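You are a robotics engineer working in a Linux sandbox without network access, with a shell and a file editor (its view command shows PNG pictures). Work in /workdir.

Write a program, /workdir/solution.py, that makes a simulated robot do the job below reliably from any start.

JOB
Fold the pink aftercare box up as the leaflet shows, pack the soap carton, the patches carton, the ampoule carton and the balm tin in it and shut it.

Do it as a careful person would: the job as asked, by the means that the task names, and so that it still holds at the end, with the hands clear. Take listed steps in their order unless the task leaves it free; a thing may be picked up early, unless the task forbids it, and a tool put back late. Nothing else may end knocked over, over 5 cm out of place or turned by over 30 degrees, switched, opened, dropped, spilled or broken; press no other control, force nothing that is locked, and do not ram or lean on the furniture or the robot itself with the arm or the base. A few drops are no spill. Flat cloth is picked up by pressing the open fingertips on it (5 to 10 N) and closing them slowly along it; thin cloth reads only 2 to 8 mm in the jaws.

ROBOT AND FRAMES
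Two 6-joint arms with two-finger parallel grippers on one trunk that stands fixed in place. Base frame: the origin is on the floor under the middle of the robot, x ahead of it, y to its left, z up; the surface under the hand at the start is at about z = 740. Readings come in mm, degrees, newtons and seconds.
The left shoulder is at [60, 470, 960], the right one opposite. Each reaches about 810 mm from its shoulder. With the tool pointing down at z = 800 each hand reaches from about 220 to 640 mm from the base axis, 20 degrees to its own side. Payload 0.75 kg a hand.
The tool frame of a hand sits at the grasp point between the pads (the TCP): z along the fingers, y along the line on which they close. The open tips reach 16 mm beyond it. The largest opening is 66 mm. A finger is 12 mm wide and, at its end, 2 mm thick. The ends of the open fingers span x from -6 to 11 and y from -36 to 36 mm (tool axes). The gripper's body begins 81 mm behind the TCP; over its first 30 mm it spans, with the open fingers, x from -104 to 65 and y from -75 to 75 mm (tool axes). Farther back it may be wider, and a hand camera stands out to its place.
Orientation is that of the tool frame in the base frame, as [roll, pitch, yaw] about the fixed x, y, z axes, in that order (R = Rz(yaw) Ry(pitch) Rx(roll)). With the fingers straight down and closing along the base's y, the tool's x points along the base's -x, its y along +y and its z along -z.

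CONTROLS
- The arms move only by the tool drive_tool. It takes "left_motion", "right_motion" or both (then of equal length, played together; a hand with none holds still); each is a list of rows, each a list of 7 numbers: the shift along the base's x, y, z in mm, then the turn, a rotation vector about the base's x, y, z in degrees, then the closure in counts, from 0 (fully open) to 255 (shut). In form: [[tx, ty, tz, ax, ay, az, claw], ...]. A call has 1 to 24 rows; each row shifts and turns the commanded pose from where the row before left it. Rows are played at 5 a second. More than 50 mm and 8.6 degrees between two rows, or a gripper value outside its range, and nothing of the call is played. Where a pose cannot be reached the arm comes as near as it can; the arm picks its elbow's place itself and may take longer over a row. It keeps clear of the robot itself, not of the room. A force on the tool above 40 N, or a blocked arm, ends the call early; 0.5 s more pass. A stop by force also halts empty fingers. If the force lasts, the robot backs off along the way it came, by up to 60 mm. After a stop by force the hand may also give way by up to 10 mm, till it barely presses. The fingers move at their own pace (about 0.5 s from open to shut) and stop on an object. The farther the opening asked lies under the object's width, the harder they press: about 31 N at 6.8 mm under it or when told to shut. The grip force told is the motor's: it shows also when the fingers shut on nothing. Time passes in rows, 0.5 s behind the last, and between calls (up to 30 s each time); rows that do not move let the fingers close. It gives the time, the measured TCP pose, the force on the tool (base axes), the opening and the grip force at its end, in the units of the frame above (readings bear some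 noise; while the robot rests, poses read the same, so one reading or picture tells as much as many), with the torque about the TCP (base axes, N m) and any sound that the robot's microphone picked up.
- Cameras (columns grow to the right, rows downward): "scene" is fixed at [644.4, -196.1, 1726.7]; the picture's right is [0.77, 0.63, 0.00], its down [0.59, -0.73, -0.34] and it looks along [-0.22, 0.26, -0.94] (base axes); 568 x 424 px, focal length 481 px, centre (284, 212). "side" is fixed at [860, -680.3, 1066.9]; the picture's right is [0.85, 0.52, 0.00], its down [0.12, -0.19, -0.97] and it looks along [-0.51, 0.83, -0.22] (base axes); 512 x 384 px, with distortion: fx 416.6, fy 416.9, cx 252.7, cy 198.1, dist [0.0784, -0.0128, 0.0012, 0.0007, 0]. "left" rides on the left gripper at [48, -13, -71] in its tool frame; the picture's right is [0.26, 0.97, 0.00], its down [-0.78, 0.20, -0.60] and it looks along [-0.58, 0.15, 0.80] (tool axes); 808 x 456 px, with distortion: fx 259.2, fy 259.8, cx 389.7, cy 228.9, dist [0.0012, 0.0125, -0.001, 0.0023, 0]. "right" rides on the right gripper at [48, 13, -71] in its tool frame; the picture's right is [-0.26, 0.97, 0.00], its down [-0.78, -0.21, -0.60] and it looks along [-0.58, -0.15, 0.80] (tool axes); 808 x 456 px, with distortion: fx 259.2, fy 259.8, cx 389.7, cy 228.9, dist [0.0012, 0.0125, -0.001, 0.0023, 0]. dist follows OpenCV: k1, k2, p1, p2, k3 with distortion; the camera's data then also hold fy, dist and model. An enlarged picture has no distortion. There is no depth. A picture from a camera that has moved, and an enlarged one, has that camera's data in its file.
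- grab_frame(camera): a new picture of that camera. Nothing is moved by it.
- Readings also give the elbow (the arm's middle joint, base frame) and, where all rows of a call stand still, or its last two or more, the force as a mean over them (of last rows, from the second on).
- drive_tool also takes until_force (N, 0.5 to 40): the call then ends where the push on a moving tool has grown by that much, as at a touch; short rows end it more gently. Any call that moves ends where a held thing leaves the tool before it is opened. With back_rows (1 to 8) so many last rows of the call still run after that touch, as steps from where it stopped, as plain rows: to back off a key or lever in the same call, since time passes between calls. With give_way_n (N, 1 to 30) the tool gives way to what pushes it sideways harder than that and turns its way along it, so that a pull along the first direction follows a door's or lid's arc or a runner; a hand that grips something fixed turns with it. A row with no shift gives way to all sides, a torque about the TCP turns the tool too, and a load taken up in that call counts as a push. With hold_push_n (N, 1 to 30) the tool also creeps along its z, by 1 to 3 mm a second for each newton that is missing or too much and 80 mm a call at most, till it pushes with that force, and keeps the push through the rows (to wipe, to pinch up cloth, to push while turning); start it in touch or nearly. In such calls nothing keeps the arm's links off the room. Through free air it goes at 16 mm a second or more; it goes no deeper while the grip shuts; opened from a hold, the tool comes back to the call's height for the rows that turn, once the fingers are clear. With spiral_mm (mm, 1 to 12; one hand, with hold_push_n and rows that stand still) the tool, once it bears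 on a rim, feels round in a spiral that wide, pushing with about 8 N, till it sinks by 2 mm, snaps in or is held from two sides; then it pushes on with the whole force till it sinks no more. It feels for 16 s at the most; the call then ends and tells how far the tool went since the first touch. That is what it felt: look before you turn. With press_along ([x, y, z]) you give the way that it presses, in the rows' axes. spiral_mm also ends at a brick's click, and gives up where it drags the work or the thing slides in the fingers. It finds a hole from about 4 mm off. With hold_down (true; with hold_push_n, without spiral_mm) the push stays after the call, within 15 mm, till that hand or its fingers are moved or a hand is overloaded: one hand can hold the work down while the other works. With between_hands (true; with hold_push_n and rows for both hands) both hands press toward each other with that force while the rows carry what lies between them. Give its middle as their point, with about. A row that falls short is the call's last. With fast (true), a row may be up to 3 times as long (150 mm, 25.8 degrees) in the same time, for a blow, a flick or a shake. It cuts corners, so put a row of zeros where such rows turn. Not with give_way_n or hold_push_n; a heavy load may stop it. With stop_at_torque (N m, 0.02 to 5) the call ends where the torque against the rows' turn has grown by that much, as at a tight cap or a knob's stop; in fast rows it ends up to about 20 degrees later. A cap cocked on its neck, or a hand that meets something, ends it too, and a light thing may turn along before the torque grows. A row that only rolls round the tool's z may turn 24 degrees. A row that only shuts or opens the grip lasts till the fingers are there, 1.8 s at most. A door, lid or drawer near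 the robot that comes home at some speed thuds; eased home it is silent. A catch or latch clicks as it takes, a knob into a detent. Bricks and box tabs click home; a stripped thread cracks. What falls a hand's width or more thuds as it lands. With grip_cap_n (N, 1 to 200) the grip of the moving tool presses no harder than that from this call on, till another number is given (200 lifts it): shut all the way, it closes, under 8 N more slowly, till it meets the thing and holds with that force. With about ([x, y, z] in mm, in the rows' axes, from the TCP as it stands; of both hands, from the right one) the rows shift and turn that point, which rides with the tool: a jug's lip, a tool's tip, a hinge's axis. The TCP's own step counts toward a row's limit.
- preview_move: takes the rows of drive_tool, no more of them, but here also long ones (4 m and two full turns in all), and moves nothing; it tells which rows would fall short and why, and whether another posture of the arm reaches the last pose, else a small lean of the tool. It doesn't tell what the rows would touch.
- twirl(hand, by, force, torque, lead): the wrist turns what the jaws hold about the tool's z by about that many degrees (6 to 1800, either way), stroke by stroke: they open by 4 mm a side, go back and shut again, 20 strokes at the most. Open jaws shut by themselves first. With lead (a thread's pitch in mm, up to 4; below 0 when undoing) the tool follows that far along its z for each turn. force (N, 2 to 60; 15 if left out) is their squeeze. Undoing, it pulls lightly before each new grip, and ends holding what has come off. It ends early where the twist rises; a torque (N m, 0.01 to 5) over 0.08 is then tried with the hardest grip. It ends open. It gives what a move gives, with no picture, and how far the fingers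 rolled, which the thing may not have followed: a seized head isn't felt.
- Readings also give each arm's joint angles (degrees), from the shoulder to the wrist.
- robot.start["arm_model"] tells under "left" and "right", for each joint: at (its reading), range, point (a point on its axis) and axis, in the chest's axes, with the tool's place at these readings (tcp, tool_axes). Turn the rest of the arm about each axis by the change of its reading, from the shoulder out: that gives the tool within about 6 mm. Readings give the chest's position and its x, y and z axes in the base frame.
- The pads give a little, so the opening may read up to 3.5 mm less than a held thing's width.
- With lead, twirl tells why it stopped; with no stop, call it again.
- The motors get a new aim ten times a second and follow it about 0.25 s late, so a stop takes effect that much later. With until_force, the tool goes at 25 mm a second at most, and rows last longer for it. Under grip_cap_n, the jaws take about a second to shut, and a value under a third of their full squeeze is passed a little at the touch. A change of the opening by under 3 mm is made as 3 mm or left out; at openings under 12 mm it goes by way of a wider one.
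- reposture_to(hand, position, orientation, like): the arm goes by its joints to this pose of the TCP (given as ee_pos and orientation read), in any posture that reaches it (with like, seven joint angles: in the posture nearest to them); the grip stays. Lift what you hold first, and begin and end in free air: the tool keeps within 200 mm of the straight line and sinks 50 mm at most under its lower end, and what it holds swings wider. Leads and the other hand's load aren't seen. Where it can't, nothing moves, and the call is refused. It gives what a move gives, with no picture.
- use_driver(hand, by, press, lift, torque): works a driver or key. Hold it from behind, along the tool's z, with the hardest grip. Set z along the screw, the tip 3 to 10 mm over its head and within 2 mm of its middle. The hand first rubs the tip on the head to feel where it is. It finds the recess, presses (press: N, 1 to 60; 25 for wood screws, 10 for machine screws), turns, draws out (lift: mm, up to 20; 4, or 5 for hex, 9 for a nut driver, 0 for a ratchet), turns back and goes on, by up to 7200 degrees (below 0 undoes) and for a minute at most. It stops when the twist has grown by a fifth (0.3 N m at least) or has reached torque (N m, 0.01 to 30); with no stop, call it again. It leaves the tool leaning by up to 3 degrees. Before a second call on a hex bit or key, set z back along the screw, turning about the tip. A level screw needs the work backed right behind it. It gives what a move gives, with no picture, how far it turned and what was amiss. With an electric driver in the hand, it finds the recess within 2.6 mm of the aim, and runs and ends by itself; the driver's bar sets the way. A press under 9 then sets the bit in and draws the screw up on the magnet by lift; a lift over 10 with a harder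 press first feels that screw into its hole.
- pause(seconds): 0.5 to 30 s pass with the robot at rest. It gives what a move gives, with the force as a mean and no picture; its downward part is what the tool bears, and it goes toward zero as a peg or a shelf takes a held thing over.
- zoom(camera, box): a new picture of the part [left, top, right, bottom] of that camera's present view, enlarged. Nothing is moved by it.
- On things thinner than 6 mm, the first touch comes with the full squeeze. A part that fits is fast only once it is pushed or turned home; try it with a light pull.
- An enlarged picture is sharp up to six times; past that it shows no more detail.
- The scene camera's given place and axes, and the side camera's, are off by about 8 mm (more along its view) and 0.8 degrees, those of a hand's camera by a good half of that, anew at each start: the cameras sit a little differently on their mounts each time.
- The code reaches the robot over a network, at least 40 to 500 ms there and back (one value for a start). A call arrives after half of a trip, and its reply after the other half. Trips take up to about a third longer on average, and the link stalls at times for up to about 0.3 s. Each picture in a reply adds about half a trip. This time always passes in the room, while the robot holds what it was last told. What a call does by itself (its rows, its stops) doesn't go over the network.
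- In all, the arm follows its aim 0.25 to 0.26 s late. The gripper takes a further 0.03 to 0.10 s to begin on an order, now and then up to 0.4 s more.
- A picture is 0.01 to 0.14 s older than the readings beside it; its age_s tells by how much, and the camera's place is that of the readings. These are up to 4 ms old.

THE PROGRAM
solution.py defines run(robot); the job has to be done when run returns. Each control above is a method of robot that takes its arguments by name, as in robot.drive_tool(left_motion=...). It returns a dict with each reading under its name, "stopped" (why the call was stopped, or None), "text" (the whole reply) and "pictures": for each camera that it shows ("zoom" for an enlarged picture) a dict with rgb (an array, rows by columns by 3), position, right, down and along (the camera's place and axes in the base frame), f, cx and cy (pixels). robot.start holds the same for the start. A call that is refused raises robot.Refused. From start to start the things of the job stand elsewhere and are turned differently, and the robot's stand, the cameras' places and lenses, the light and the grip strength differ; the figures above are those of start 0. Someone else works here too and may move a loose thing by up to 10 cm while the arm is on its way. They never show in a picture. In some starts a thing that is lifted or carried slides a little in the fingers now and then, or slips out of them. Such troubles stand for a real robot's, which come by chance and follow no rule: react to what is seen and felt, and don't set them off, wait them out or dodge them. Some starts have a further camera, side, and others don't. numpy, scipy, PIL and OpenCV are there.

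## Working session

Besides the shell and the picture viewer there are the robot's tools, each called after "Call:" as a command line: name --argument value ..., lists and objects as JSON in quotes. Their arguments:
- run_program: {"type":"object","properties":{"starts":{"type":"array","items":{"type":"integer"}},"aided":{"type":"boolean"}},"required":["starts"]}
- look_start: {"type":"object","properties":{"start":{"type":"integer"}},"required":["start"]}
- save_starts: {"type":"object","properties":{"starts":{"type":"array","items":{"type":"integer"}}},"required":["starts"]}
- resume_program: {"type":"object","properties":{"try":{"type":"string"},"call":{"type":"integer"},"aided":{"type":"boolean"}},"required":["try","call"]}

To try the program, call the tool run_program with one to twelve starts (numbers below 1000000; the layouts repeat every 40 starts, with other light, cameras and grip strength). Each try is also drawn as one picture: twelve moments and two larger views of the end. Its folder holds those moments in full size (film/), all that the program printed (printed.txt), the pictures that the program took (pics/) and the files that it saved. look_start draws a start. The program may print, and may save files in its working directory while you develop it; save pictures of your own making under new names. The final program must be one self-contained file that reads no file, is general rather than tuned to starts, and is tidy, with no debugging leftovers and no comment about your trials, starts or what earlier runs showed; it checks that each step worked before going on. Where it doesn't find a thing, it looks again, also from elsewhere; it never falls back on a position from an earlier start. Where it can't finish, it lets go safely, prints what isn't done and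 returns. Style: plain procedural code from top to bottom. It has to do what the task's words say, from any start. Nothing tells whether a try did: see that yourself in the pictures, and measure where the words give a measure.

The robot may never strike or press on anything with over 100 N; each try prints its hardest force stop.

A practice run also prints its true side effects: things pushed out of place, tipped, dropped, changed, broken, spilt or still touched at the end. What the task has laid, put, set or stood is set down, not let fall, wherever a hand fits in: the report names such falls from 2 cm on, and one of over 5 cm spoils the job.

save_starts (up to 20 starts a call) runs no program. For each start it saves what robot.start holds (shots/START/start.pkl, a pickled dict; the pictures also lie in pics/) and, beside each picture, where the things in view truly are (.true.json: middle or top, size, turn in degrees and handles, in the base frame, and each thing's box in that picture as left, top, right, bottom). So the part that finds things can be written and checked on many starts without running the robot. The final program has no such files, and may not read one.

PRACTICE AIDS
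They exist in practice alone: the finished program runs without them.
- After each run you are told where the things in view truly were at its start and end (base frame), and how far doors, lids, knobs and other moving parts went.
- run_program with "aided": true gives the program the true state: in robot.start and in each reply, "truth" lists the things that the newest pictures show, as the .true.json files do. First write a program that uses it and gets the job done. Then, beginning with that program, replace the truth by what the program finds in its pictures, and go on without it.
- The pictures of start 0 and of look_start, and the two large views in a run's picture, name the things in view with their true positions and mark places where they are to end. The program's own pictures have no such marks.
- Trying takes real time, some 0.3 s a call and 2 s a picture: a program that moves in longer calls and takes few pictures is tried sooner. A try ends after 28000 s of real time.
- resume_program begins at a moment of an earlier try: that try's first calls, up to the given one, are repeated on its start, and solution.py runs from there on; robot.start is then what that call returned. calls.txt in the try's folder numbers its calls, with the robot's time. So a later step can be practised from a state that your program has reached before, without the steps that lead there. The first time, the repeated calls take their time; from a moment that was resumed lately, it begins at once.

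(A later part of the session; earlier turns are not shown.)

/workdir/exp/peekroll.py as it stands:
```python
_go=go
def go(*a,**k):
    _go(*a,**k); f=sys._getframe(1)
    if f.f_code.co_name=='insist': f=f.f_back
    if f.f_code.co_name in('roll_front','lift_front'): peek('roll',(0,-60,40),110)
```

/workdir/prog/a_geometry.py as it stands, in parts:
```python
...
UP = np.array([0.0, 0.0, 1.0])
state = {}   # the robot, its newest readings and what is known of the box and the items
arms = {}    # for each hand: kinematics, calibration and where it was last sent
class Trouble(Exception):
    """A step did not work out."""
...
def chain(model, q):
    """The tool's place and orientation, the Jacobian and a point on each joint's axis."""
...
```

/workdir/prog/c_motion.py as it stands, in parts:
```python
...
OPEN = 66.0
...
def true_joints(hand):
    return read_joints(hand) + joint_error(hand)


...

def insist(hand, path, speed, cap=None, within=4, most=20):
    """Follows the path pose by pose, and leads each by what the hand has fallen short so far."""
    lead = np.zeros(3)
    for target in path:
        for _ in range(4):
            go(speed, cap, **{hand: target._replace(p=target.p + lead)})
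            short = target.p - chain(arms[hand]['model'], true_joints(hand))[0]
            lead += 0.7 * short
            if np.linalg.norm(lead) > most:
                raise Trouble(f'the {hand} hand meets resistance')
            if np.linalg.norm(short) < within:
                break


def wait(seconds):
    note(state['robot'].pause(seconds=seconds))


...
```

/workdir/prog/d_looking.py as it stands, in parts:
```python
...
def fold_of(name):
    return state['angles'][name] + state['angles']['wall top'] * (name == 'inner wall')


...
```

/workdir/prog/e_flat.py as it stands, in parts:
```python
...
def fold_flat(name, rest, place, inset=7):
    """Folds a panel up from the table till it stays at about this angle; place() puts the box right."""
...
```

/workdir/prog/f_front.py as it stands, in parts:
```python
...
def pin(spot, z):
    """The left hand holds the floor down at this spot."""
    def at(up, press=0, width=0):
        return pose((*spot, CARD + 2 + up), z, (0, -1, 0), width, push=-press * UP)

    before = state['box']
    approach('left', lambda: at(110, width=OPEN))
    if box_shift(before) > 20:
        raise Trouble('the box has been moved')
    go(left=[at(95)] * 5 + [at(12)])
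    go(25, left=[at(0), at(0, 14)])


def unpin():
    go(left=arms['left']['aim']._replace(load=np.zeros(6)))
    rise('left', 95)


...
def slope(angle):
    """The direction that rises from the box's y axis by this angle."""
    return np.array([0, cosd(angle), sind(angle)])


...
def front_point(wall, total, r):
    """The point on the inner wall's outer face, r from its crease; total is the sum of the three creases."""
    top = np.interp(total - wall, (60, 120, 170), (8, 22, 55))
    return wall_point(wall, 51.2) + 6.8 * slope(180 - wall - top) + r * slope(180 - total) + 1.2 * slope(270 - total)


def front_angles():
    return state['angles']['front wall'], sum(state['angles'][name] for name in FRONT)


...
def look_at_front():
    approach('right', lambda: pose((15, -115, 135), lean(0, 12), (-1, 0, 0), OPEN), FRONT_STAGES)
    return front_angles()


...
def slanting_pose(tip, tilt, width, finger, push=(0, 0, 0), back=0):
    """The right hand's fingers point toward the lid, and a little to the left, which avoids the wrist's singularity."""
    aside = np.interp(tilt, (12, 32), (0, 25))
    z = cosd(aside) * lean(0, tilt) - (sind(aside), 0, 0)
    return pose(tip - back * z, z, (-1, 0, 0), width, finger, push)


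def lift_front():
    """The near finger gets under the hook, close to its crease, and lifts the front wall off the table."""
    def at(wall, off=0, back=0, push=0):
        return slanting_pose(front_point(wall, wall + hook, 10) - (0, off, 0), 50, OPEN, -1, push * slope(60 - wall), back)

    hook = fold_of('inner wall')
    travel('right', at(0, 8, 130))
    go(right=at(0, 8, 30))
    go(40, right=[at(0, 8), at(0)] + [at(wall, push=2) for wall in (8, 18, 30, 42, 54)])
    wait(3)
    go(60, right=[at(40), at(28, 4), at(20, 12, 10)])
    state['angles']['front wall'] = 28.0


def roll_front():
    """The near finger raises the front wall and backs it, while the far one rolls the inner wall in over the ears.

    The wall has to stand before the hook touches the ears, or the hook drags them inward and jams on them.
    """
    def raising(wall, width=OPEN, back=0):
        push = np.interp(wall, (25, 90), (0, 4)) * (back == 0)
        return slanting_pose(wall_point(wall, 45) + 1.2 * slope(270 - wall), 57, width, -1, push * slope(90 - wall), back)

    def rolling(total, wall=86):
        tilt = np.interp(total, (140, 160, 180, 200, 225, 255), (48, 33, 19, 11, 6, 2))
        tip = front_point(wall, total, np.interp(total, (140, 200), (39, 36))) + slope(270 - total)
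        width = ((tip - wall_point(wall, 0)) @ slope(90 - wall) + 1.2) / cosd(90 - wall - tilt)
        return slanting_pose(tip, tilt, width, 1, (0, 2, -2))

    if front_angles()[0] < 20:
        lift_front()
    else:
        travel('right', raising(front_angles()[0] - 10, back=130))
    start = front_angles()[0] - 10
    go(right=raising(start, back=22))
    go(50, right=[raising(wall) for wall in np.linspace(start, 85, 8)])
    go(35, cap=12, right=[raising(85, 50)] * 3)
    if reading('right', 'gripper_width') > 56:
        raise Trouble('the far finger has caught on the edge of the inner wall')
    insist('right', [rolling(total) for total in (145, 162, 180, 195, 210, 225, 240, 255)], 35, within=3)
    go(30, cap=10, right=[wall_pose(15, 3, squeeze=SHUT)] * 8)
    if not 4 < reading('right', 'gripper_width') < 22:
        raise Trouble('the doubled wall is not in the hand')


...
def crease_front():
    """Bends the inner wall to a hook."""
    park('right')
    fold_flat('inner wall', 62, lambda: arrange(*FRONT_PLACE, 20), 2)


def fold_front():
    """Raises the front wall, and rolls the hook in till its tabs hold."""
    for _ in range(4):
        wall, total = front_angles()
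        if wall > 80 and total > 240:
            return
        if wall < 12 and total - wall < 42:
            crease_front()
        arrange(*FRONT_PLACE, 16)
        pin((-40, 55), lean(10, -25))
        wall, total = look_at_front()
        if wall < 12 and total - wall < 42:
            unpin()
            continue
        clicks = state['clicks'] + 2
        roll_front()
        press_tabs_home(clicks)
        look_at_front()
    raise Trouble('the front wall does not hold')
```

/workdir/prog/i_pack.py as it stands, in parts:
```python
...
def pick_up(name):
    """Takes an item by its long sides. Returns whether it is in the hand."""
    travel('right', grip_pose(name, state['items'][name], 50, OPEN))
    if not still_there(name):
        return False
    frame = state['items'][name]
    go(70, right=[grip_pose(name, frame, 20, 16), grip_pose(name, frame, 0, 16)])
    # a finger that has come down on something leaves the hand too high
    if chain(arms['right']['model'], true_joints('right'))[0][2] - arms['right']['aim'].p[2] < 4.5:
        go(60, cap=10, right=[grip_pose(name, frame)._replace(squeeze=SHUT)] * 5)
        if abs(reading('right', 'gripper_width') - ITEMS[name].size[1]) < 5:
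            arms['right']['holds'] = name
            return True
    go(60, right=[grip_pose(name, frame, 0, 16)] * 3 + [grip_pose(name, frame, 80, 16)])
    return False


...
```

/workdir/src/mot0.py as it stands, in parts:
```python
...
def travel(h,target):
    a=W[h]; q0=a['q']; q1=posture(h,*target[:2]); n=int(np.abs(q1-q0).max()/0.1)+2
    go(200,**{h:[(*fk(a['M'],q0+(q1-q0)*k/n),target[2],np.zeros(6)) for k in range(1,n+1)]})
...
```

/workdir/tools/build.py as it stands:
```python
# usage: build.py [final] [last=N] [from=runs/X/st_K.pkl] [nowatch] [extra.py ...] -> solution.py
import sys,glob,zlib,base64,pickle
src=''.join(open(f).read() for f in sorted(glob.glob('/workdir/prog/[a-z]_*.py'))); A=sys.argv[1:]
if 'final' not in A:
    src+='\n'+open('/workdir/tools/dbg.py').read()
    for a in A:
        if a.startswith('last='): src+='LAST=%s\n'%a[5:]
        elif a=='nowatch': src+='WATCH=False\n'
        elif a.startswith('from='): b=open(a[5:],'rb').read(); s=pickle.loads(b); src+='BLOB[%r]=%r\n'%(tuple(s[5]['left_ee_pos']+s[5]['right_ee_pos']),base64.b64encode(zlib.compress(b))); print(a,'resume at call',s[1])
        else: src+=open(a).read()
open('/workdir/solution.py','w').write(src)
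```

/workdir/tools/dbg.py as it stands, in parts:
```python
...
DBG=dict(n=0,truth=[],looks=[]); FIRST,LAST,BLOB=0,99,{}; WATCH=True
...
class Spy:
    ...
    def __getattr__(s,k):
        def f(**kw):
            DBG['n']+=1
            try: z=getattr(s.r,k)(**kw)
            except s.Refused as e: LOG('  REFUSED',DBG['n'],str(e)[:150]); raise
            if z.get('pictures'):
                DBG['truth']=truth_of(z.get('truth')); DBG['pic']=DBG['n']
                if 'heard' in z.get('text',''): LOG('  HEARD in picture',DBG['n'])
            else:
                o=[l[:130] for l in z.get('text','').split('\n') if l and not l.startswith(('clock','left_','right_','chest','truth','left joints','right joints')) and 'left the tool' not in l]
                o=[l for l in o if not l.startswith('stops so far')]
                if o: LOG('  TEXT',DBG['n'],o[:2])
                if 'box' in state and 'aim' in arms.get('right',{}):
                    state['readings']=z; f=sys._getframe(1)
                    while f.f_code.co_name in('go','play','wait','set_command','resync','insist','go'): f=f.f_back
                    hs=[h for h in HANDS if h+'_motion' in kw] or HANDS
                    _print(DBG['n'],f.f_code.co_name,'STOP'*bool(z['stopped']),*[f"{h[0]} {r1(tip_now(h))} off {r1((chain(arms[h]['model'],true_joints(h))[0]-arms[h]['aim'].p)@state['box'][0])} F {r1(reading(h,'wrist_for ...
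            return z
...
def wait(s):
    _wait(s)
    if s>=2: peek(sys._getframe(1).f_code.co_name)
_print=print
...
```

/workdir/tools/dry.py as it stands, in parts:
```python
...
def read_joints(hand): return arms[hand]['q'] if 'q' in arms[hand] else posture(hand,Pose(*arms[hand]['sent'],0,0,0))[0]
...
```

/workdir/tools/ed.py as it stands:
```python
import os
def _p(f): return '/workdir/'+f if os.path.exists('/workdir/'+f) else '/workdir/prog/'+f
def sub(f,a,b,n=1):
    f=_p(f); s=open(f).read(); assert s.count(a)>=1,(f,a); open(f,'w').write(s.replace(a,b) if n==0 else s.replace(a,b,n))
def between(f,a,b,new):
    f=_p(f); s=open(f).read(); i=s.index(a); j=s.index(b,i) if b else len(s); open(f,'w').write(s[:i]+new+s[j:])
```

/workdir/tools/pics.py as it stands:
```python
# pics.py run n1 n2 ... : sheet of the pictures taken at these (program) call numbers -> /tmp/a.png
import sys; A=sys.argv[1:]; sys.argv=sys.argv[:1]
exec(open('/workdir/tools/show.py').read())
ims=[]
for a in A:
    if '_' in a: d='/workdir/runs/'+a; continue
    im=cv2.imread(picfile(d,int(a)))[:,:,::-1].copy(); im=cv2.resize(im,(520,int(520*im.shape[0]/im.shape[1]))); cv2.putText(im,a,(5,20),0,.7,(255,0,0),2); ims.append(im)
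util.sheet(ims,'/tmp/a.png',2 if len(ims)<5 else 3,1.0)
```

```bash
cd /workdir && cat > /tmp/e.py <<'EOF'
exec(open('/workdir/tools/ed.py').read())
between('f_front.py','def lift_front','def roll_front','''def lift_front():
    """The near finger bears on the hook close to its crease, and lifts the front wall off the table by friction."""
    def at(wall, off=0, back=0, inward=0, lift=0):
        push = inward * slope(-wall) + lift * slope(90 - wall)
        return slanting_pose(front_point(wall, wall + hook, 6.5) - (0, off, 0), 50, OPEN, -1, push, back)

    hook = fold_of('inner wall')
    travel('right', at(0, 8, 130))
    go(right=at(0, 8, 30))
    go(40, right=[at(0, 8), at(0), at(0, inward=5)])
    go(40, right=[at(wall, inward=inward, lift=3) for wall, inward in ((8, 5), (18, 5))])
    go(40, right=[at(wall, inward=inward, lift=3) for wall, inward in ((30, 4), (42, 3), (54, 3))])
    wait(3)
    go(60, right=[at(40), at(28, 4), at(20, 12, 10), at(20, 12, 130)])
    state['angles']['front wall'] = 28.0


''')
sub('f_front.py',"""    if front_angles()[0] < 20:
        lift_front()
    else:
        travel('right', raising(front_angles()[0] - 10, back=130))
    start = front_angles()[0] - 10
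""","""    start = front_angles()[0] - 10
    travel('right', raising(start, back=130))
""")
sub('f_front.py',"""        clicks = state['clicks'] + 2
""","""        if wall < 18:
            lift_front()
            if look_at_front()[0] < 18:
                unpin()
                continue
        clicks = state['clicks'] + 2
""")
sub('f_front.py',"go(25, left=[at(0), at(0, 14)])","go(25, left=[at(0), at(0, 16)])")
sub('f_front.py',"fold_flat('inner wall', 62,","fold_flat('inner wall', 57,")
sub('tools/dbg.py',"                    _print(DBG['n'],f.f_code.co_name,'STOP'","""                    for h in hs:
                        if k=='drive_tool' and not z['stopped'] and np.linalg.norm(chain(arms[h]['model'],arms[h]['command'])[0]-arms[h]['sent'][0])<.01: pickle.dump(dict(n=DBG['n'],hand=h,fn=f.f_code.co_name,adrift=arms[h]['adrift'],command=arms[h]['command'],way=arms[h]['way'],load=arms[h]['aim'].load,read=read_joints(h),holds=arms[h]['holds']),open('servo.pkl','ab'))
                    _print(DBG['n'],f.f_code.co_name,'STOP'""")
EOF
python /tmp/e.py
python tools/build.py from=runs/059_start4/st_4.pkl from=runs/065_start12/st_5.pkl last=5 exp/peekroll.py exp/two.py
```

```text
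from=runs/059_start4/st_4.pkl resume at call 251
from=runs/065_start12/st_5.pkl resume at call 322
```

```bash
cd /workdir && head -3 runs/065_start12/calls.txt | cut -c1-150; tail -2 runs/065_start12/calls.txt | cut -c1-150
```

```text
1 1.4 s reposture_to
2 2.8 s reposture_to
3 5.7 s drive_tool
446 793.7 s drive_tool
447 795.2 s drive_tool
```

Call:
resume_program --try "065_start12" --call 322 --aided true

```text
start 12: the program ran to its end; ended at 787 s after 107 calls; force stops 0; side effects: none; picture: runs/066_start12/film.png
truly, at the start (base frame, mm): pink aftercare box middle [319.0, 168.0, 741.0], turned -21.0 degrees; soap carton middle [472.0, -82.0, 758.0], turned -58.0 degrees; pink aftercare box inside top [320.0, 170.0, 743.0], turned -21.0 degrees; patches carton middle [619.0, -107.0, 757.0], turned -58.0 degrees; ampoule carton middle [565.0, -23.0, 757.0], turned -58.0 degrees; balm tin middle [526.0, -166.0, 757.0], turned -58.0 degrees; pink aftercare box front wall middle [287.0, 82.0, 741.0], turned to -0.0 degrees (shut 90.0, open 0.0); pink aftercare box wall top middle [276.0, 55.0, 741.0], turned to -0.0 degrees (shut 90.0, open 0.0); pink aftercare box right side middle [424.0, 129.0, 741.0], turned to -0.0 degrees (shut 90.0, open 0.0); pink aftercare box right front ear middle [391.0, 42.0, 741.0], turned to -0.0 degrees (shut 90.0, open 0.0); pink aftercare box inner wall middle [266.0, 28.0, 741.0], turned to -0.0 degrees (shut 90.0, open 0.0); pink aftercare box back wall middle [352.0, 254.0, 741.0], turned to -0.0 degrees (shut 90.0, open 0.0); pink aftercare box left side middle [214.0, 207.0, 741.0], turned to -0.0 degrees (shut 90.0, open 0.0); pink aftercare box left front ear middle [182.0, 121.0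, 741.0], turned to -0.0 degrees (shut 90.0, open 0.0); pink aftercare box right back ear middle [456.0, 214.0, 741.0], turned to 0.0 degrees (shut 90.0, open 0.0); pink aftercare box left back ear middle [246.0, 293.0, 741.0], turned to 0.0 degrees (shut 90.0, open 0.0)
truly, at the end (base frame, mm): pink aftercare box middle [385.0, 145.0, 742.0], turned -27.0 degrees; soap carton middle [472.0, -82.0, 758.0], turned -58.0 degrees; pink aftercare box inside top [386.0, 147.0, 743.0], turned -27.0 degrees; patches carton middle [619.0, -107.0, 757.0], turned -58.0 degrees; ampoule carton middle [565.0, -23.0, 757.0], turned -58.0 degrees; balm tin middle [526.0, -166.0, 757.0], turned -58.0 degrees; pink aftercare box inner wall middle [343.0, 63.0, 810.0], turned to 57.8 degrees (shut 90.0, open 0.0); pink aftercare box wall top middle [340.0, 56.0, 784.0], turned to 3.8 degrees (shut 90.0, open 0.0); pink aftercare box right front ear middle [411.0, 55.0, 773.0], turned to 79.7 degrees (shut 90.0, open 0.0); pink aftercare box front wall middle [348.0, 72.0, 762.0], turned to 51.6 degrees (shut 90.0, open 0.0); pink aftercare box left back ear middle [345.0, 269.0, 766.0], turned to -0.0 degrees (shut 90.0, open 0.0); pink aftercare box left side middle [303.0, 188.0, 766.0], turned to 76.4 degrees (shut 90.0, open 0.0); pink aftercare box left front ear middle [297.0, 114.0, 773.0], turned to 80.1 degrees (shut 90.0, open 0.0); pink aftercare box back wall middle [427.0, 228.0, 741.0], turned to -0.0 degrees (shut 90.0, open 0.0); pink aftercare box right side middle [468.0, 103.0, 766.0], turned to 76.8 degrees (shut 90.0, open 0.0); pink aftercare box right back ear middle [509.0, 185.0, 766.0], turned to 0.0 degrees (shut 90.0, open 0.0)
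truly, parts that move: pink aftercare box front wall turns from 90 (shut) to 0 (open) degrees: -0 at the start, -0.9 to 93.5 on the way, 51.6 at the end; pink aftercare box wall top turns from 90 (shut) to 0 (open) degrees: -0 at the start, -0 to 11.6 on the way, 3.8 at the end; pink aftercare box right side turns from 90 (shut) to 0 (open) degrees: -0 at the start, -0 to 78.5 on the way, 76.8 at the end; pink aftercare box right front ear turns from 90 (shut) to 0 (open) degrees: -0 at the start, -0 to 102.3 on the way, 79.7 at the end; pink aftercare box inner wall turns from 90 (shut) to 0 (open) degrees: -0 at the start, -0 to 100.2 on the way, 57.8 at the end; pink aftercare box back wall turns from 90 (shut) to 0 (open) degrees: -0 at the start, -0 to 1.9 on the way, -0 at the end; pink aftercare box left side turns from 90 (shut) to 0 (open) degrees: -0 at the start, -0 to 78.4 on the way, 76.4 at the end; pink aftercare box left front ear turns from 90 (shut) to 0 (open) degrees: -0 at the start, -0 to 102.3 on the way, 80.1 at the end
Could not roll the front wall in: the right hand meets resistance
Could not roll the front wall in: the right hand meets resistance
```

```bash
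cd /workdir && cat runs/066_start12/log.txt | cut -c1-200; grep -E "lift_front|roll_front" runs/066_start12/trace.txt | head -40
```

```text
STEP 5 roll the front wall in call 322 t 631
 look 325 pin l   160/0.99/0.8 [370.0, 96.0, -33.0] err [1.0, -7.0, -1.0] nudge 0.0 
 look 330 fold_front r   142/0.97/1.1 [373.0, 98.0, -32.0] err [4.0, -5.0, -0.0] nudge 0.0 ls=76(72) rs=73(nan) lfe=80(80) rfe=81(80) fw=-1(nan) wt=4(4) iw=59(57)
   ~ roll 333 iw57 wt4 ls72 rfe80 lfe80 [369.0, 103.0, -32.0, 0.0]
   ~ roll 335 iw57 wt4 rfe80 ls72 lfe80 [370.0, 103.0, -31.0, 0.0]
   ~ roll 337 iw59 wt6 fw19 rfe80 ls72 lfe80 [372.0, 104.0, -30.0, 0.0]
   ~ roll 339 iw59 wt6 fw59 rfe80 ls72 lfe80 rs72 [372.0, 104.0, -30.0, 0.0]
   ~ lift_front 341 iw59 wt6 fw59 rfe80 ls72 lfe80 rs72 [372.0, 104.0, -30.0, 0.0]
   ~ roll 343 ls72 lfe80 iw58 rs72 fw31 [372.0, 104.0, -30.0, 0.0]
 look 346 fold_front r   127/0.96/1.3 [376.0, 99.0, -31.0] err [4.0, -5.0, -1.0] nudge 0.0 ls=76(72) rs=72(nan) lfe=80(80) rfe=81(80) fw=29(31) wt=4(4) iw=59(58)
   ~ roll 349 iw58 wt4 rfe80 fw31 ls72 lfe80 [372.0, 104.0, -30.0, 0.0]
   ~ roll 351 iw54 wt3 fw91 rfe95 ls71 lfe96 rs72 [373.0, 104.0, -30.0, 2.0]
   ~ roll 353 wt2 iw54 fw93 rfe99 ls72 lfe99 rs72 [373.0, 104.0, -30.0, 0.0]
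   ~ roll 355 wt4 iw59 fw91 rfe97 ls72 lfe97 rs73 [373.0, 104.0, -30.0, 0.0]
   ~ roll 357 iw61 wt4 fw85 rfe88 ls72 lfe88 rs73 [373.0, 104.0, -30.0, 0.0]
   ~ roll 359 iw58 wt4 fw86 rfe88 ls72 lfe88 rs73 [373.0, 104.0, -30.0, 2.0]
   ~ roll 361 iw62 wt4 fw91 rfe97 ls73 lfe97 rs74 [373.0, 104.0, -30.0, 0.0]
   ~ roll 363 iw66 wt4 fw88 rfe93 ls73 lfe93 rs74 [373.0, 104.0, -30.0, 0.0]
   ~ roll 365 iw66 wt5 fw87 rfe92 ls73 lfe92 rs74 [373.0, 104.0, -30.0, 0.0]
   ~ roll 367 iw65 wt5 fw88 rfe93 ls73 lfe93 rs74 [373.0, 104.0, -30.0, 0.0]
   ~ roll 369 iw69 wt5 fw93 rfe101 ls75 lfe101 rs75 [373.0, 104.0, -30.0, 0.0]
   ~ roll 371 iw76 wt5 fw88 rfe94 ls75 lfe94 rs75 [373.0, 104.0, -30.0, 0.0]
   ~ roll 373 iw78 wt5 fw88 rfe95 ls76 lfe95 rs76 [373.0, 104.0, -30.0, 0.0]
PRINT 373 Could not roll the front wall in: the right hand meets resistance
 look 384 find_box l   266/0.97/0.6 [372.0, 100.0, -30.0] err [2.0, -6.0, -0.0] nudge 0.0 ls=76(76) rs=75(76) lfe=80(80) rfe=81(80) fw=53(51) wt=10(4) iw=48(58)
 look 388 pin l   157/0.99/0.8 [371.0, 99.0, -30.0] err [1.0, -7.0, -0.0] nudge 0.0 iw=48(58)
 look 393 fold_front r  direct 168/0.98/1.4 [375.0, 101.0, -30.0] err [5.0, -4.0, -0.0] nudge 0.0 ls=76(76) rs=77(nan) lfe=80(80) rfe=80(80) fw=46(51) wt=47(4) iw=20(58)
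   ~ roll 396 iw58 wt4 rfe80 fw50 ls76 lfe80 rs76 [370.0, 105.0, -30.0, 0.0]
   ~ roll 398 wt3 iw55 fw94 rfe102 ls74 lfe102 rs74 [371.0, 105.0, -29.0, 1.0]
   ~ roll 400 wt3 iw55 fw92 rfe95 ls74 lfe95 rs74 [374.0, 106.0, -28.0, 0.0]
   ~ roll 402 wt4 iw60 fw90 rfe93 ls74 lfe93 rs74 [374.0, 106.0, -28.0, 0.0]
   ~ roll 404 iw61 wt4 fw84 rfe88 ls74 lfe88 rs74 [374.0, 106.0, -28.0, 0.0]
   ~ roll 406 iw62 wt4 fw82 rfe87 ls74 lfe87 rs74 [374.0, 106.0, -28.0, 0.0]
   ~ roll 408 iw58 wt4 fw85 rfe88 ls74 lfe88 rs74 [374.0, 106.0, -28.0, 0.0]
   ~ roll 410 iw64 wt4 fw89 rfe92 ls75 lfe92 rs75 [374.0, 106.0, -28.0, 0.0]
   ~ roll 412 iw67 wt5 fw87 rfe89 ls75 lfe89 rs75 [374.0, 106.0, -28.0, 0.0]
   ~ roll 414 iw68 wt5 fw85 rfe88 ls75 lfe88 rs75 [374.0, 106.0, -28.0, 0.0]
   ~ roll 416 iw67 wt5 fw85 rfe88 ls75 lfe88 rs75 [374.0, 106.0, -28.0, 0.0]
   ~ roll 418 iw72 wt6 fw91 rfe97 ls76 lfe97 rs76 [374.0, 106.0, -28.0, 0.0]
   ~ roll 420 iw80 wt6 fw86 rfe90 ls76 lfe90 rs76 [374.0, 106.0, -28.0, 0.0]
   ~ roll 422 iw84 wt6 fw85 rfe89 ls77 lfe89 rs77 [374.0, 106.0, -28.0, 0.0]
   ~ roll 424 iw88 wt5 fw89 rfe94 ls78 lfe94 rs78 [374.0, 106.0, -28.0, 0.0]
PRINT 424 Could not roll the front wall in: the right hand meets resistance
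GAVE UP
332 lift_front  r [24.8, -132.5, 49.4] off [-2.8, 3.7, -0.7] F [-1.0, -4.0, 3.0] w 65.6/66 g 0.0
334 lift_front  r [15.6, -105.9, 29.6] off [0.6, 1.4, -3.0] F [1.0, -11.0, -0.0] w 66.0/66 g 1.2
336 lift_front  r [18.8, -99.6, 48.8] off [3.7, 2.7, -2.7] F [1.0, -10.0, -5.0] w 66.0/66 g 1.0
338 lift_front  r [15.5, -71.4, 81.1] off [0.4, 5.3, 0.9] F [-1.0, -9.0, 4.0] w 65.6/66 g 0.5
340 lift_front  l [-43.8, 54.1, 4.3] off [-2.2, 1.5, -0.1] F [-0.0, 1.0, 25.0] w 0.0/0 g 0.0 r [15.5, -71.0, 81.2] off [0.4, 5.6, 1.0] F [-0.0, -10.0, 4.0] w 65.6/66 g 0.9
342 lift_front  r [68.2, -200.7, 127.2] off [-1.6, 3.1, -2.1] F [1.0, 5.0, -4.0] w 65.6/66 g 0.1
348 roll_front  r [23.2, -104.0, 52.5] off [-1.1, 4.3, -0.7] F [-2.0, -6.0, 3.0] w 65.6/66 g 0.1
350 roll_front  r [14.9, -50.4, 71.9] off [-0.0, 3.3, -1.7] F [-1.0, -10.0, 3.0] w 66.0/66 g 1.2
352 roll_front  r [13.8, -53.6, 66.2] off [-1.1, 4.4, -0.7] F [1.0, -2.0, 3.0] w 51.6/50 g 0.7
354 roll_front  r [14.5, -52.4, 61.2] off [-0.5, 2.9, -6.1] F [-1.0, -6.0, 1.0] w 44.8/45 g 0.0
356 roll_front  r [13.9, -56.9, 64.0] off [-1.4, 0.6, -7.5] F [1.0, 7.0, -4.0] w 44.8/45 g 0.0
358 roll_front  r [13.6, -54.9, 68.8] off [-2.4, 1.6, -5.1] F [-1.0, -3.0, -4.0] w 45.2/45 g 0.3
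360 roll_front  r [15.0, -48.0, 65.7] off [-1.9, 6.0, -1.1] F [-2.0, -9.0, 4.0] w 44.8/44 g 0.0
362 roll_front  r [15.4, -50.9, 65.1] off [-1.5, 6.1, 1.3] F [1.0, 3.0, 4.0] w 44.4/44 g 0.1
364 roll_front  r [15.3, -51.5, 65.0] off [-1.3, 6.6, 3.8] F [0.0, 0.0, 6.0] w 44.4/44 g 0.0
366 roll_front  r [15.6, -51.0, 64.9] off [-0.7, 7.7, 6.2] F [2.0, 1.0, 11.0] w 44.2/44 g 0.1
368 roll_front  r [14.9, -44.9, 61.6] off [-1.0, 13.2, 12.2] F [-1.0, -6.0, 9.0] w 41.6/42 g 2.0
370 roll_front  r [15.1, -49.0, 60.3] off [-0.9, 13.3, 15.8] F [1.0, 9.0, 6.0] w 41.8/42 g 2.3
372 roll_front  r [15.1, -49.2, 58.4] off [-0.8, 14.2, 17.8] F [-0.0, 5.0, 10.0] w 42.2/42 g 2.6
395 roll_front  r [23.2, -97.7, 62.2] off [-1.0, 5.0, -2.6] F [-1.0, -5.0, 3.0] w 66.0/66 g 0.0
397 roll_front  r [15.8, -49.0, 70.5] off [0.8, 4.7, -3.0] F [-1.0, -12.0, 4.0] w 66.0/66 g 0.0
399 roll_front  r [13.6, -52.7, 65.6] off [-1.3, 5.5, -1.2] F [0.0, -2.0, 1.0] w 51.2/50 g 0.2
401 roll_front  r [13.8, -51.0, 61.3] off [-1.2, 4.3, -6.0] F [-1.0, -6.0, 2.0] w 44.6/45 g 0.4
403 roll_front  r [12.7, -55.5, 64.9] off [-3.1, 3.0, -6.6] F [1.0, 6.0, -6.0] w 44.4/45 g 0.4
405 roll_front  r [12.8, -57.9, 65.7] off [-4.5, 0.7, -7.3] F [-0.0, -1.0, -4.0] w 44.4/45 g 0.1
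407 roll_front  r [15.0, -54.6, 70.1] off [-3.8, 2.2, -4.1] F [-1.0, -5.0, -0.0] w 44.8/45 g 1.2
409 roll_front  r [15.8, -48.4, 65.9] off [-3.0, 6.1, -0.3] F [-2.0, -9.0, 4.0] w 44.4/44 g 0.0
411 roll_front  r [16.4, -49.5, 65.2] off [-1.9, 7.7, 2.1] F [2.0, 6.0, 5.0] w 44.2/44 g 0.1
413 roll_front  r [16.3, -51.4, 65.0] off [-1.0, 7.8, 4.6] F [2.0, 7.0, 5.0] w 44.0/44 g 0.1
415 roll_front  r [16.3, -51.0, 65.0] off [-0.1, 8.8, 7.0] F [2.0, 2.0, 9.0] w 44.0/44 g 0.0
417 roll_front  r [15.8, -45.5, 60.6] off [0.5, 13.9, 12.0] F [0.0, -7.0, 9.0] w 41.4/42 g 1.4
419 roll_front  r [16.1, -49.3, 58.1] off [1.3, 13.7, 13.8] F [2.0, 9.0, 6.0] w 41.6/42 g 1.6
421 roll_front  r [15.9, -50.3, 56.2] off [1.8, 13.7, 14.4] F [1.0, 8.0, 6.0] w 41.6/42 g 1.3
423 roll_front  r [15.7, -45.9, 52.4] off [2.2, 18.5, 18.9] F [0.0, -5.0, 12.0] w 40.4/39 g 6.1
```

```bash
cd /workdir && python tools/pics.py 066_start12 353 367 373 424
```

```text
(no output)
```

View /tmp/a.png

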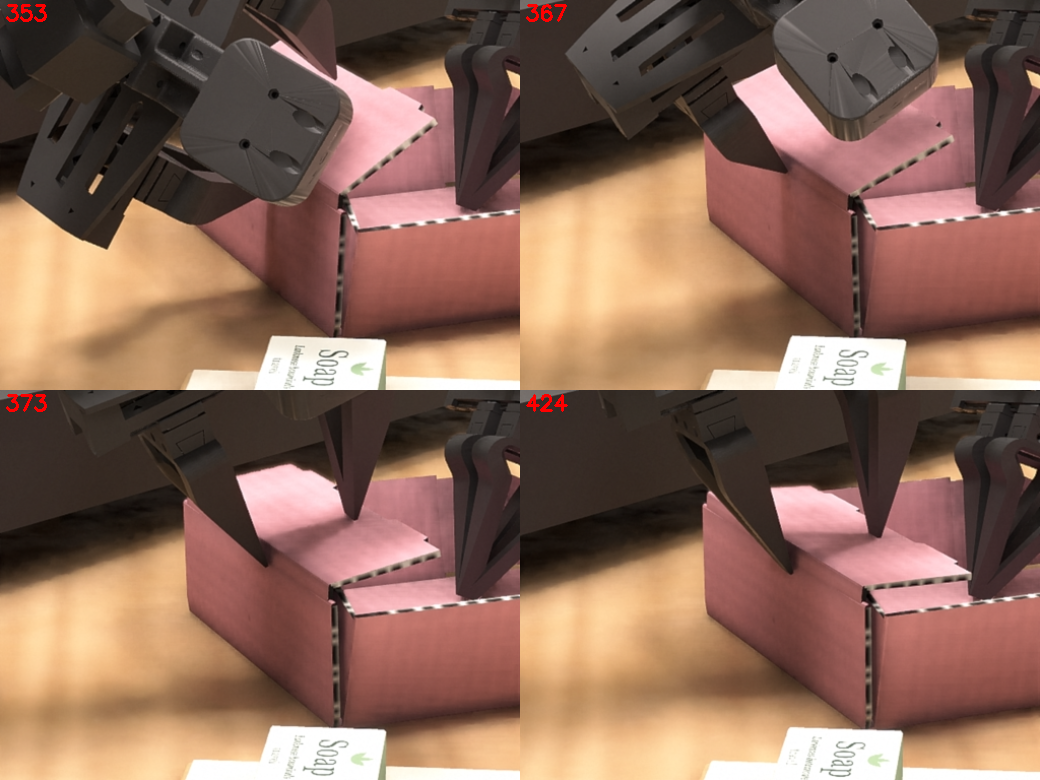

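```bash
cd /workdir && grep -n insist prog/*.py && cat > /tmp/e.py <<'EOF'
exec(open('/workdir/tools/ed.py').read())
between('c_motion.py','def insist','def wait','''def too_high(hand):
    """By how much the hand has stayed above its aim."""
    return chain(arms[hand]['model'], true_joints(hand))[0][2] - arms[hand]['aim'].p[2]


def bear_down(hand, path, speed, most=18):
    """Follows the path pose by pose, and presses down the harder the more the hand has stayed above it."""
    extra = 0
    for target in path:
        for _ in range(4):
            go(speed, **{hand: target._replace(load=target.load - np.r_[extra * UP / 1000, 0, 0, 0])})
            extra = max(0, extra + 0.4 * too_high(hand))
            if extra > most:
                raise Trouble(f'the {hand} hand meets resistance')
            if too_high(hand) < 3.5:
                break


''')
sub('i_pack.py',"if chain(arms['right']['model'], true_joints('right'))[0][2] - arms['right']['aim'].p[2] < 4.5:","if too_high('right') < 4.5:")
sub('f_front.py',"def rolling(total, wall=86):","def rolling(total, wall=83):")
sub('f_front.py',"np.interp(total, (140, 160, 180, 200, 225, 255), (48, 33, 19, 11, 6, 2))","np.interp(total, (140, 162, 195, 210, 255), (56, 40, 14, 4, 2))")
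sub('f_front.py',"width, 1, (0, 2, -2))","width, 1, (0, 2, -np.interp(total, (145, 225), (0, 7))))")
sub('f_front.py',"np.linspace(start, 85, 8)","np.linspace(start, 81, 8)")
sub('f_front.py',"raising(85, 50)","raising(81, 52)")
sub('f_front.py',"> 56:","> 57:")
sub('f_front.py',"insist('right', [rolling(total) for total in (145, 162, 180, 195, 210, 225, 240, 255)], 35, within=3)","bear_down('right', [rolling(total) for total in (162, 180, 195, 210, 225, 240, 255)], 35)")
EOF
python /tmp/e.py; python tools/build.py from=runs/059_start4/st_4.pkl from=runs/065_start12/st_5.pkl last=5 exp/peekroll.py exp/two.py
```

```text
prog/c_motion.py:176:def insist(hand, path, speed, cap=None, within=4, most=20):
prog/f_front.py:166:    insist('right', [rolling(total) for total in (145, 162, 180, 195, 210, 225, 240, 255)], 35, within=3)
from=runs/059_start4/st_4.pkl resume at call 251
from=runs/065_start12/st_5.pkl resume at call 322
```

Call:
resume_program --try "065_start12" --call 322 --aided true

```text
start 12: the program ran to its end; ended at 781 s after 82 calls; force stops 0; side effects: none; picture: runs/067_start12/film.png
truly, at the start (base frame, mm): pink aftercare box middle [319.0, 168.0, 741.0], turned -21.0 degrees; soap carton middle [472.0, -82.0, 758.0], turned -58.0 degrees; pink aftercare box inside top [320.0, 170.0, 743.0], turned -21.0 degrees; patches carton middle [619.0, -107.0, 757.0], turned -58.0 degrees; ampoule carton middle [565.0, -23.0, 757.0], turned -58.0 degrees; balm tin middle [526.0, -166.0, 757.0], turned -58.0 degrees; pink aftercare box front wall middle [287.0, 82.0, 741.0], turned to -0.0 degrees (shut 90.0, open 0.0); pink aftercare box wall top middle [276.0, 55.0, 741.0], turned to -0.0 degrees (shut 90.0, open 0.0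); pink aftercare box right side middle [424.0, 129.0, 741.0], turned to -0.0 degrees (shut 90.0, open 0.0); pink aftercare box right front ear middle [391.0, 42.0, 741.0], turned to -0.0 degrees (shut 90.0, open 0.0); pink aftercare box inner wall middle [266.0, 28.0, 741.0], turned to -0.0 degrees (shut 90.0, open 0.0); pink aftercare box back wall middle [352.0, 254.0, 741.0], turned to -0.0 degrees (shut 90.0, open 0.0); pink aftercare box left side middle [214.0, 207.0, 741.0], turned to -0.0 degrees (shut 90.0, open 0.0); pink aftercare box left front ear middle [182.0, 121.0, 741.0], turned to -0.0 degrees (shut 90.0, open 0.0); pink aftercare box right back ear middle [456.0, 214.0, 741.0], turned to 0.0 degrees (shut 90.0, open 0.0); pink aftercare box left back ear middle [246.0, 293.0, 741.0], turned to 0.0 degrees (shut 90.0, open 0.0)
truly, at the end (base frame, mm): pink aftercare box middle [370.0, 118.0, 742.0], turned -28.0 degrees; soap carton middle [472.0, -82.0, 758.0], turned -58.0 degrees; pink aftercare box inside top [371.0, 120.0, 743.0], turned -28.0 degrees; patches carton middle [619.0, -107.0, 757.0], turned -58.0 degrees; ampoule carton middle [565.0, -23.0, 757.0], turned -58.0 degrees; balm tin middle [526.0, -166.0, 757.0], turned -58.0 degrees; pink aftercare box inner wall middle [328.0, 38.0, 811.0], turned to 57.8 degrees (shut 90.0, open 0.0); pink aftercare box wall top middle [324.0, 31.0, 785.0], turned to 3.1 degrees (shut 90.0, open 0.0); pink aftercare box right front ear middle [395.0, 28.0, 773.0], turned to 79.7 degrees (shut 90.0, open 0.0); pink aftercare box front wall middle [332.0, 46.0, 762.0], turned to 53.1 degrees (shut 90.0, open 0.0); pink aftercare box left front ear middle [281.0, 88.0, 773.0], turned to 80.1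 degrees (shut 90.0, open 0.0); pink aftercare box left back ear middle [331.0, 243.0, 766.0], turned to -0.0 degrees (shut 90.0, open 0.0); pink aftercare box right side middle [452.0, 75.0, 766.0], turned to 76.8 degrees (shut 90.0, open 0.0); pink aftercare box back wall middle [413.0, 200.0, 742.0], turned to 0.0 degrees (shut 90.0, open 0.0); pink aftercare box left side middle [288.0, 161.0, 766.0], turned to 76.4 degrees (shut 90.0, open 0.0); pink aftercare box lid middle [453.0, 277.0, 742.0], turned to -0.0 degrees (shut 90.0, open 0.0)
truly, parts that move: pink aftercare box front wall turns from 90 (shut) to 0 (open) degrees: -0 at the start, -0 to 94.5 on the way, 53.1 at the end; pink aftercare box wall top turns from 90 (shut) to 0 (open) degrees: -0 at the start, -0 to 9.9 on the way, 3.1 at the end; pink aftercare box right side turns from 90 (shut) to 0 (open) degrees: -0 at the start, -0 to 79.7 on the way, 76.8 at the end; pink aftercare box right front ear turns from 90 (shut) to 0 (open) degrees: -0 at the start, -0 to 107.5 on the way, 79.7 at the end; pink aftercare box inner wall turns from 90 (shut) to 0 (open) degrees: -0 at the start, -0 to 84.6 on the way, 57.8 at the end; pink aftercare box back wall turns from 90 (shut) to 0 (open) degrees: -0 at the start, -0 to 1.8 on the way, 0 at the end; pink aftercare box left side turns from 90 (shut) to 0 (open) degrees: -0 at the start, -0 to 79.7 on the way, 76.4 at the end; pink aftercare box left front ear turns from 90 (shut) to 0 (open) degrees: -0 at the start, -0 to 107.7 on the way, 80.1 at the end
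Could not roll the front wall in: the right hand meets resistance
Could not roll the front wall in: the right hand meets resistance
```

```bash
cd /workdir && cat runs/067_start12/log.txt | cut -c1-200; grep -E "roll_front|bear|press_tabs" runs/067_start12/trace.txt | head -50
```

```text
STEP 5 roll the front wall in call 322 t 631
 look 325 pin l   160/0.99/0.8 [370.0, 96.0, -33.0] err [1.0, -7.0, -1.0] nudge 0.0 
 look 330 fold_front r   140/0.96/1.1 [373.0, 98.0, -32.0] err [4.0, -5.0, -0.0] nudge 0.1 ls=76(72) rs=72(nan) lfe=80(80) rfe=81(80) fw=-1(nan) wt=4(4) iw=59(57)
   ~ roll 333 iw57 wt4 ls72 rfe80 lfe80 [369.0, 103.0, -32.0, 0.0]
   ~ roll 335 iw57 wt4 rfe80 ls72 lfe80 [371.0, 104.0, -31.0, 0.0]
   ~ roll 337 iw61 wt6 fw18 rfe80 ls72 lfe80 [372.0, 104.0, -30.0, 0.0]
   ~ roll 339 iw61 wt6 fw59 rfe80 ls72 lfe80 rs72 [372.0, 105.0, -30.0, 0.0]
   ~ lift_front 341 iw62 wt6 fw59 rfe80 ls72 lfe80 rs72 [372.0, 105.0, -30.0, 0.0]
   ~ roll 343 ls72 lfe80 iw58 rs72 fw30 [372.0, 105.0, -30.0, 0.0]
 look 346 fold_front r   127/0.96/1.2 [376.0, 100.0, -31.0] err [4.0, -4.0, -1.0] nudge 0.0 ls=76(72) rs=72(nan) lfe=80(80) rfe=81(80) fw=29(30) wt=4(4) iw=59(58)
   ~ roll 350 iw58 wt4 rfe80 fw30 ls72 lfe80 [372.0, 104.0, -30.0, 0.0]
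   ~ roll 352 iw56 wt3 fw87 rfe91 ls71 lfe91 rs72 [372.0, 104.0, -30.0, 2.0]
   ~ roll 354 wt3 iw55 fw87 rfe90 ls71 lfe90 rs72 [373.0, 104.0, -30.0, 1.0]
PRINT 363 Could not roll the front wall in: the right hand meets resistance
 look 374 find_box l   260/0.97/0.6 [373.0, 110.0, -30.0] err [2.0, -4.0, -1.0] nudge 0.1 ls=76(76) rs=76(77) lfe=80(80) rfe=81(80) fw=51(53) wt=50(3) iw=11(58)
 look 378 pin l   156/0.99/0.8 [372.0, 107.0, -30.0] err [1.0, -7.0, -1.0] nudge 0.0 iw=11(58)
 look 383 fold_front r  direct 173/0.97/1.4 [376.0, 110.0, -30.0] err [5.0, -4.0, -1.0] nudge 0.0 ls=76(76) rs=77(nan) lfe=80(80) rfe=79(80) fw=47(53) wt=46(3) iw=21(58)
   ~ roll 386 iw59 wt4 rfe80 fw54 ls76 lfe80 rs77 [371.0, 114.0, -29.0, 0.0]
   ~ roll 388 iw56 wt3 fw92 rfe98 ls74 lfe98 rs75 [371.0, 114.0, -29.0, 0.0]
   ~ roll 390 wt3 iw56 fw91 rfe93 ls74 lfe93 rs74 [372.0, 114.0, -29.0, 0.0]
PRINT 399 Could not roll the front wall in: the right hand meets resistance
  TEXT 402 ['right hand out of reach, approached as far as the arm can: row 2 (row 2: the arm is stretched; short by 12.0 mm and 0.0 degrees)']
GAVE UP
349 roll_front  r [24.2, -106.2, 51.1] off [-0.0, 2.1, -2.1] F [-1.0, -5.0, 3.0] w 65.6/66 g 0.1
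351 roll_front  r [14.1, -52.9, 71.6] off [-0.8, 4.0, -1.5] F [-2.0, -11.0, 3.0] w 66.0/66 g 1.0
353 roll_front  r [14.0, -57.1, 65.2] off [-0.9, 3.6, -2.0] F [1.0, -1.0, 2.0] w 52.8/52 g 0.6
355 bear_down  r [15.0, -49.7, 58.5] off [0.1, 5.0, 1.0] F [-1.0, -8.0, 4.0] w 47.0/47 g 0.6
356 bear_down  r [14.7, -46.5, 58.7] off [-0.2, 7.1, 6.9] F [-1.0, -16.0, 12.0] w 43.6/42 g 0.1
357 bear_down  r [14.5, -45.9, 56.7] off [-0.4, 7.7, 4.9] F [1.0, 2.0, 11.0] w 42.0/42 g 2.0
358 bear_down  r [14.3, -46.2, 55.8] off [-0.6, 7.4, 4.0] F [1.0, 7.0, 13.0] w 42.4/42 g 3.4
359 bear_down  r [14.5, -46.4, 54.7] off [-0.5, 7.2, 2.9] F [-0.0, 7.0, 12.0] w 42.4/42 g 4.3
360 bear_down  r [13.9, -44.8, 55.9] off [-1.0, 9.1, 9.1] F [-0.0, -8.0, 18.0] w 39.0/38 g 1.5
361 bear_down  r [14.1, -45.2, 54.4] off [-0.9, 8.7, 7.6] F [0.0, 5.0, 21.0] w 39.6/38 g 2.9
362 bear_down  r [14.1, -45.4, 52.8] off [-0.9, 8.5, 6.0] F [1.0, 1.0, 22.0] w 40.0/38 g 5.0
363 bear_down  r [14.1, -45.9, 52.0] off [-1.0, 8.0, 5.2] F [-0.0, 5.0, 22.0] w 40.0/38 g 5.5
385 roll_front  r [22.7, -97.7, 63.8] off [-1.5, 4.2, -2.1] F [-1.0, -5.0, 3.0] w 65.6/66 g 0.0
387 roll_front  r [15.1, -51.6, 72.5] off [0.2, 5.3, -0.6] F [-1.0, -11.0, 4.0] w 65.8/66 g 1.0
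389 roll_front  r [14.2, -56.4, 64.7] off [-0.8, 4.2, -2.5] F [0.0, -2.0, 1.0] w 52.6/52 g 0.0
391 bear_down  r [14.0, -49.8, 57.4] off [-0.9, 5.0, -0.1] F [-1.0, -10.0, 6.0] w 47.2/47 g 0.7
392 bear_down  r [13.9, -47.2, 58.7] off [-1.1, 6.5, 7.0] F [-1.0, -17.0, 12.0] w 41.8/42 g 0.1
393 bear_down  r [13.9, -47.1, 56.8] off [-1.1, 6.6, 5.1] F [1.0, -0.0, 11.0] w 42.6/42 g 1.7
394 bear_down  r [14.0, -47.0, 55.1] off [-1.0, 6.6, 3.4] F [0.0, 3.0, 12.0] w 43.2/42 g 2.6
395 bear_down  r [13.2, -45.6, 55.7] off [-1.6, 8.4, 8.9] F [0.0, -10.0, 18.0] w 39.2/38 g 2.3
396 bear_down  r [13.3, -45.8, 54.0] off [-1.6, 8.2, 7.2] F [1.0, -1.0, 19.0] w 39.6/38 g 2.4
397 bear_down  r [13.1, -46.0, 52.6] off [-1.9, 8.1, 5.8] F [0.0, -4.0, 20.0] w 39.8/38 g 4.0
398 bear_down  r [13.4, -46.0, 51.9] off [-1.5, 8.1, 5.1] F [-0.0, -0.0, 24.0] w 39.6/38 g 3.7
399 bear_down  r [13.3, -45.0, 53.6] off [-1.7, 10.0, 12.5] F [1.0, -15.0, 27.0] w 37.6/34 g 11.3
```

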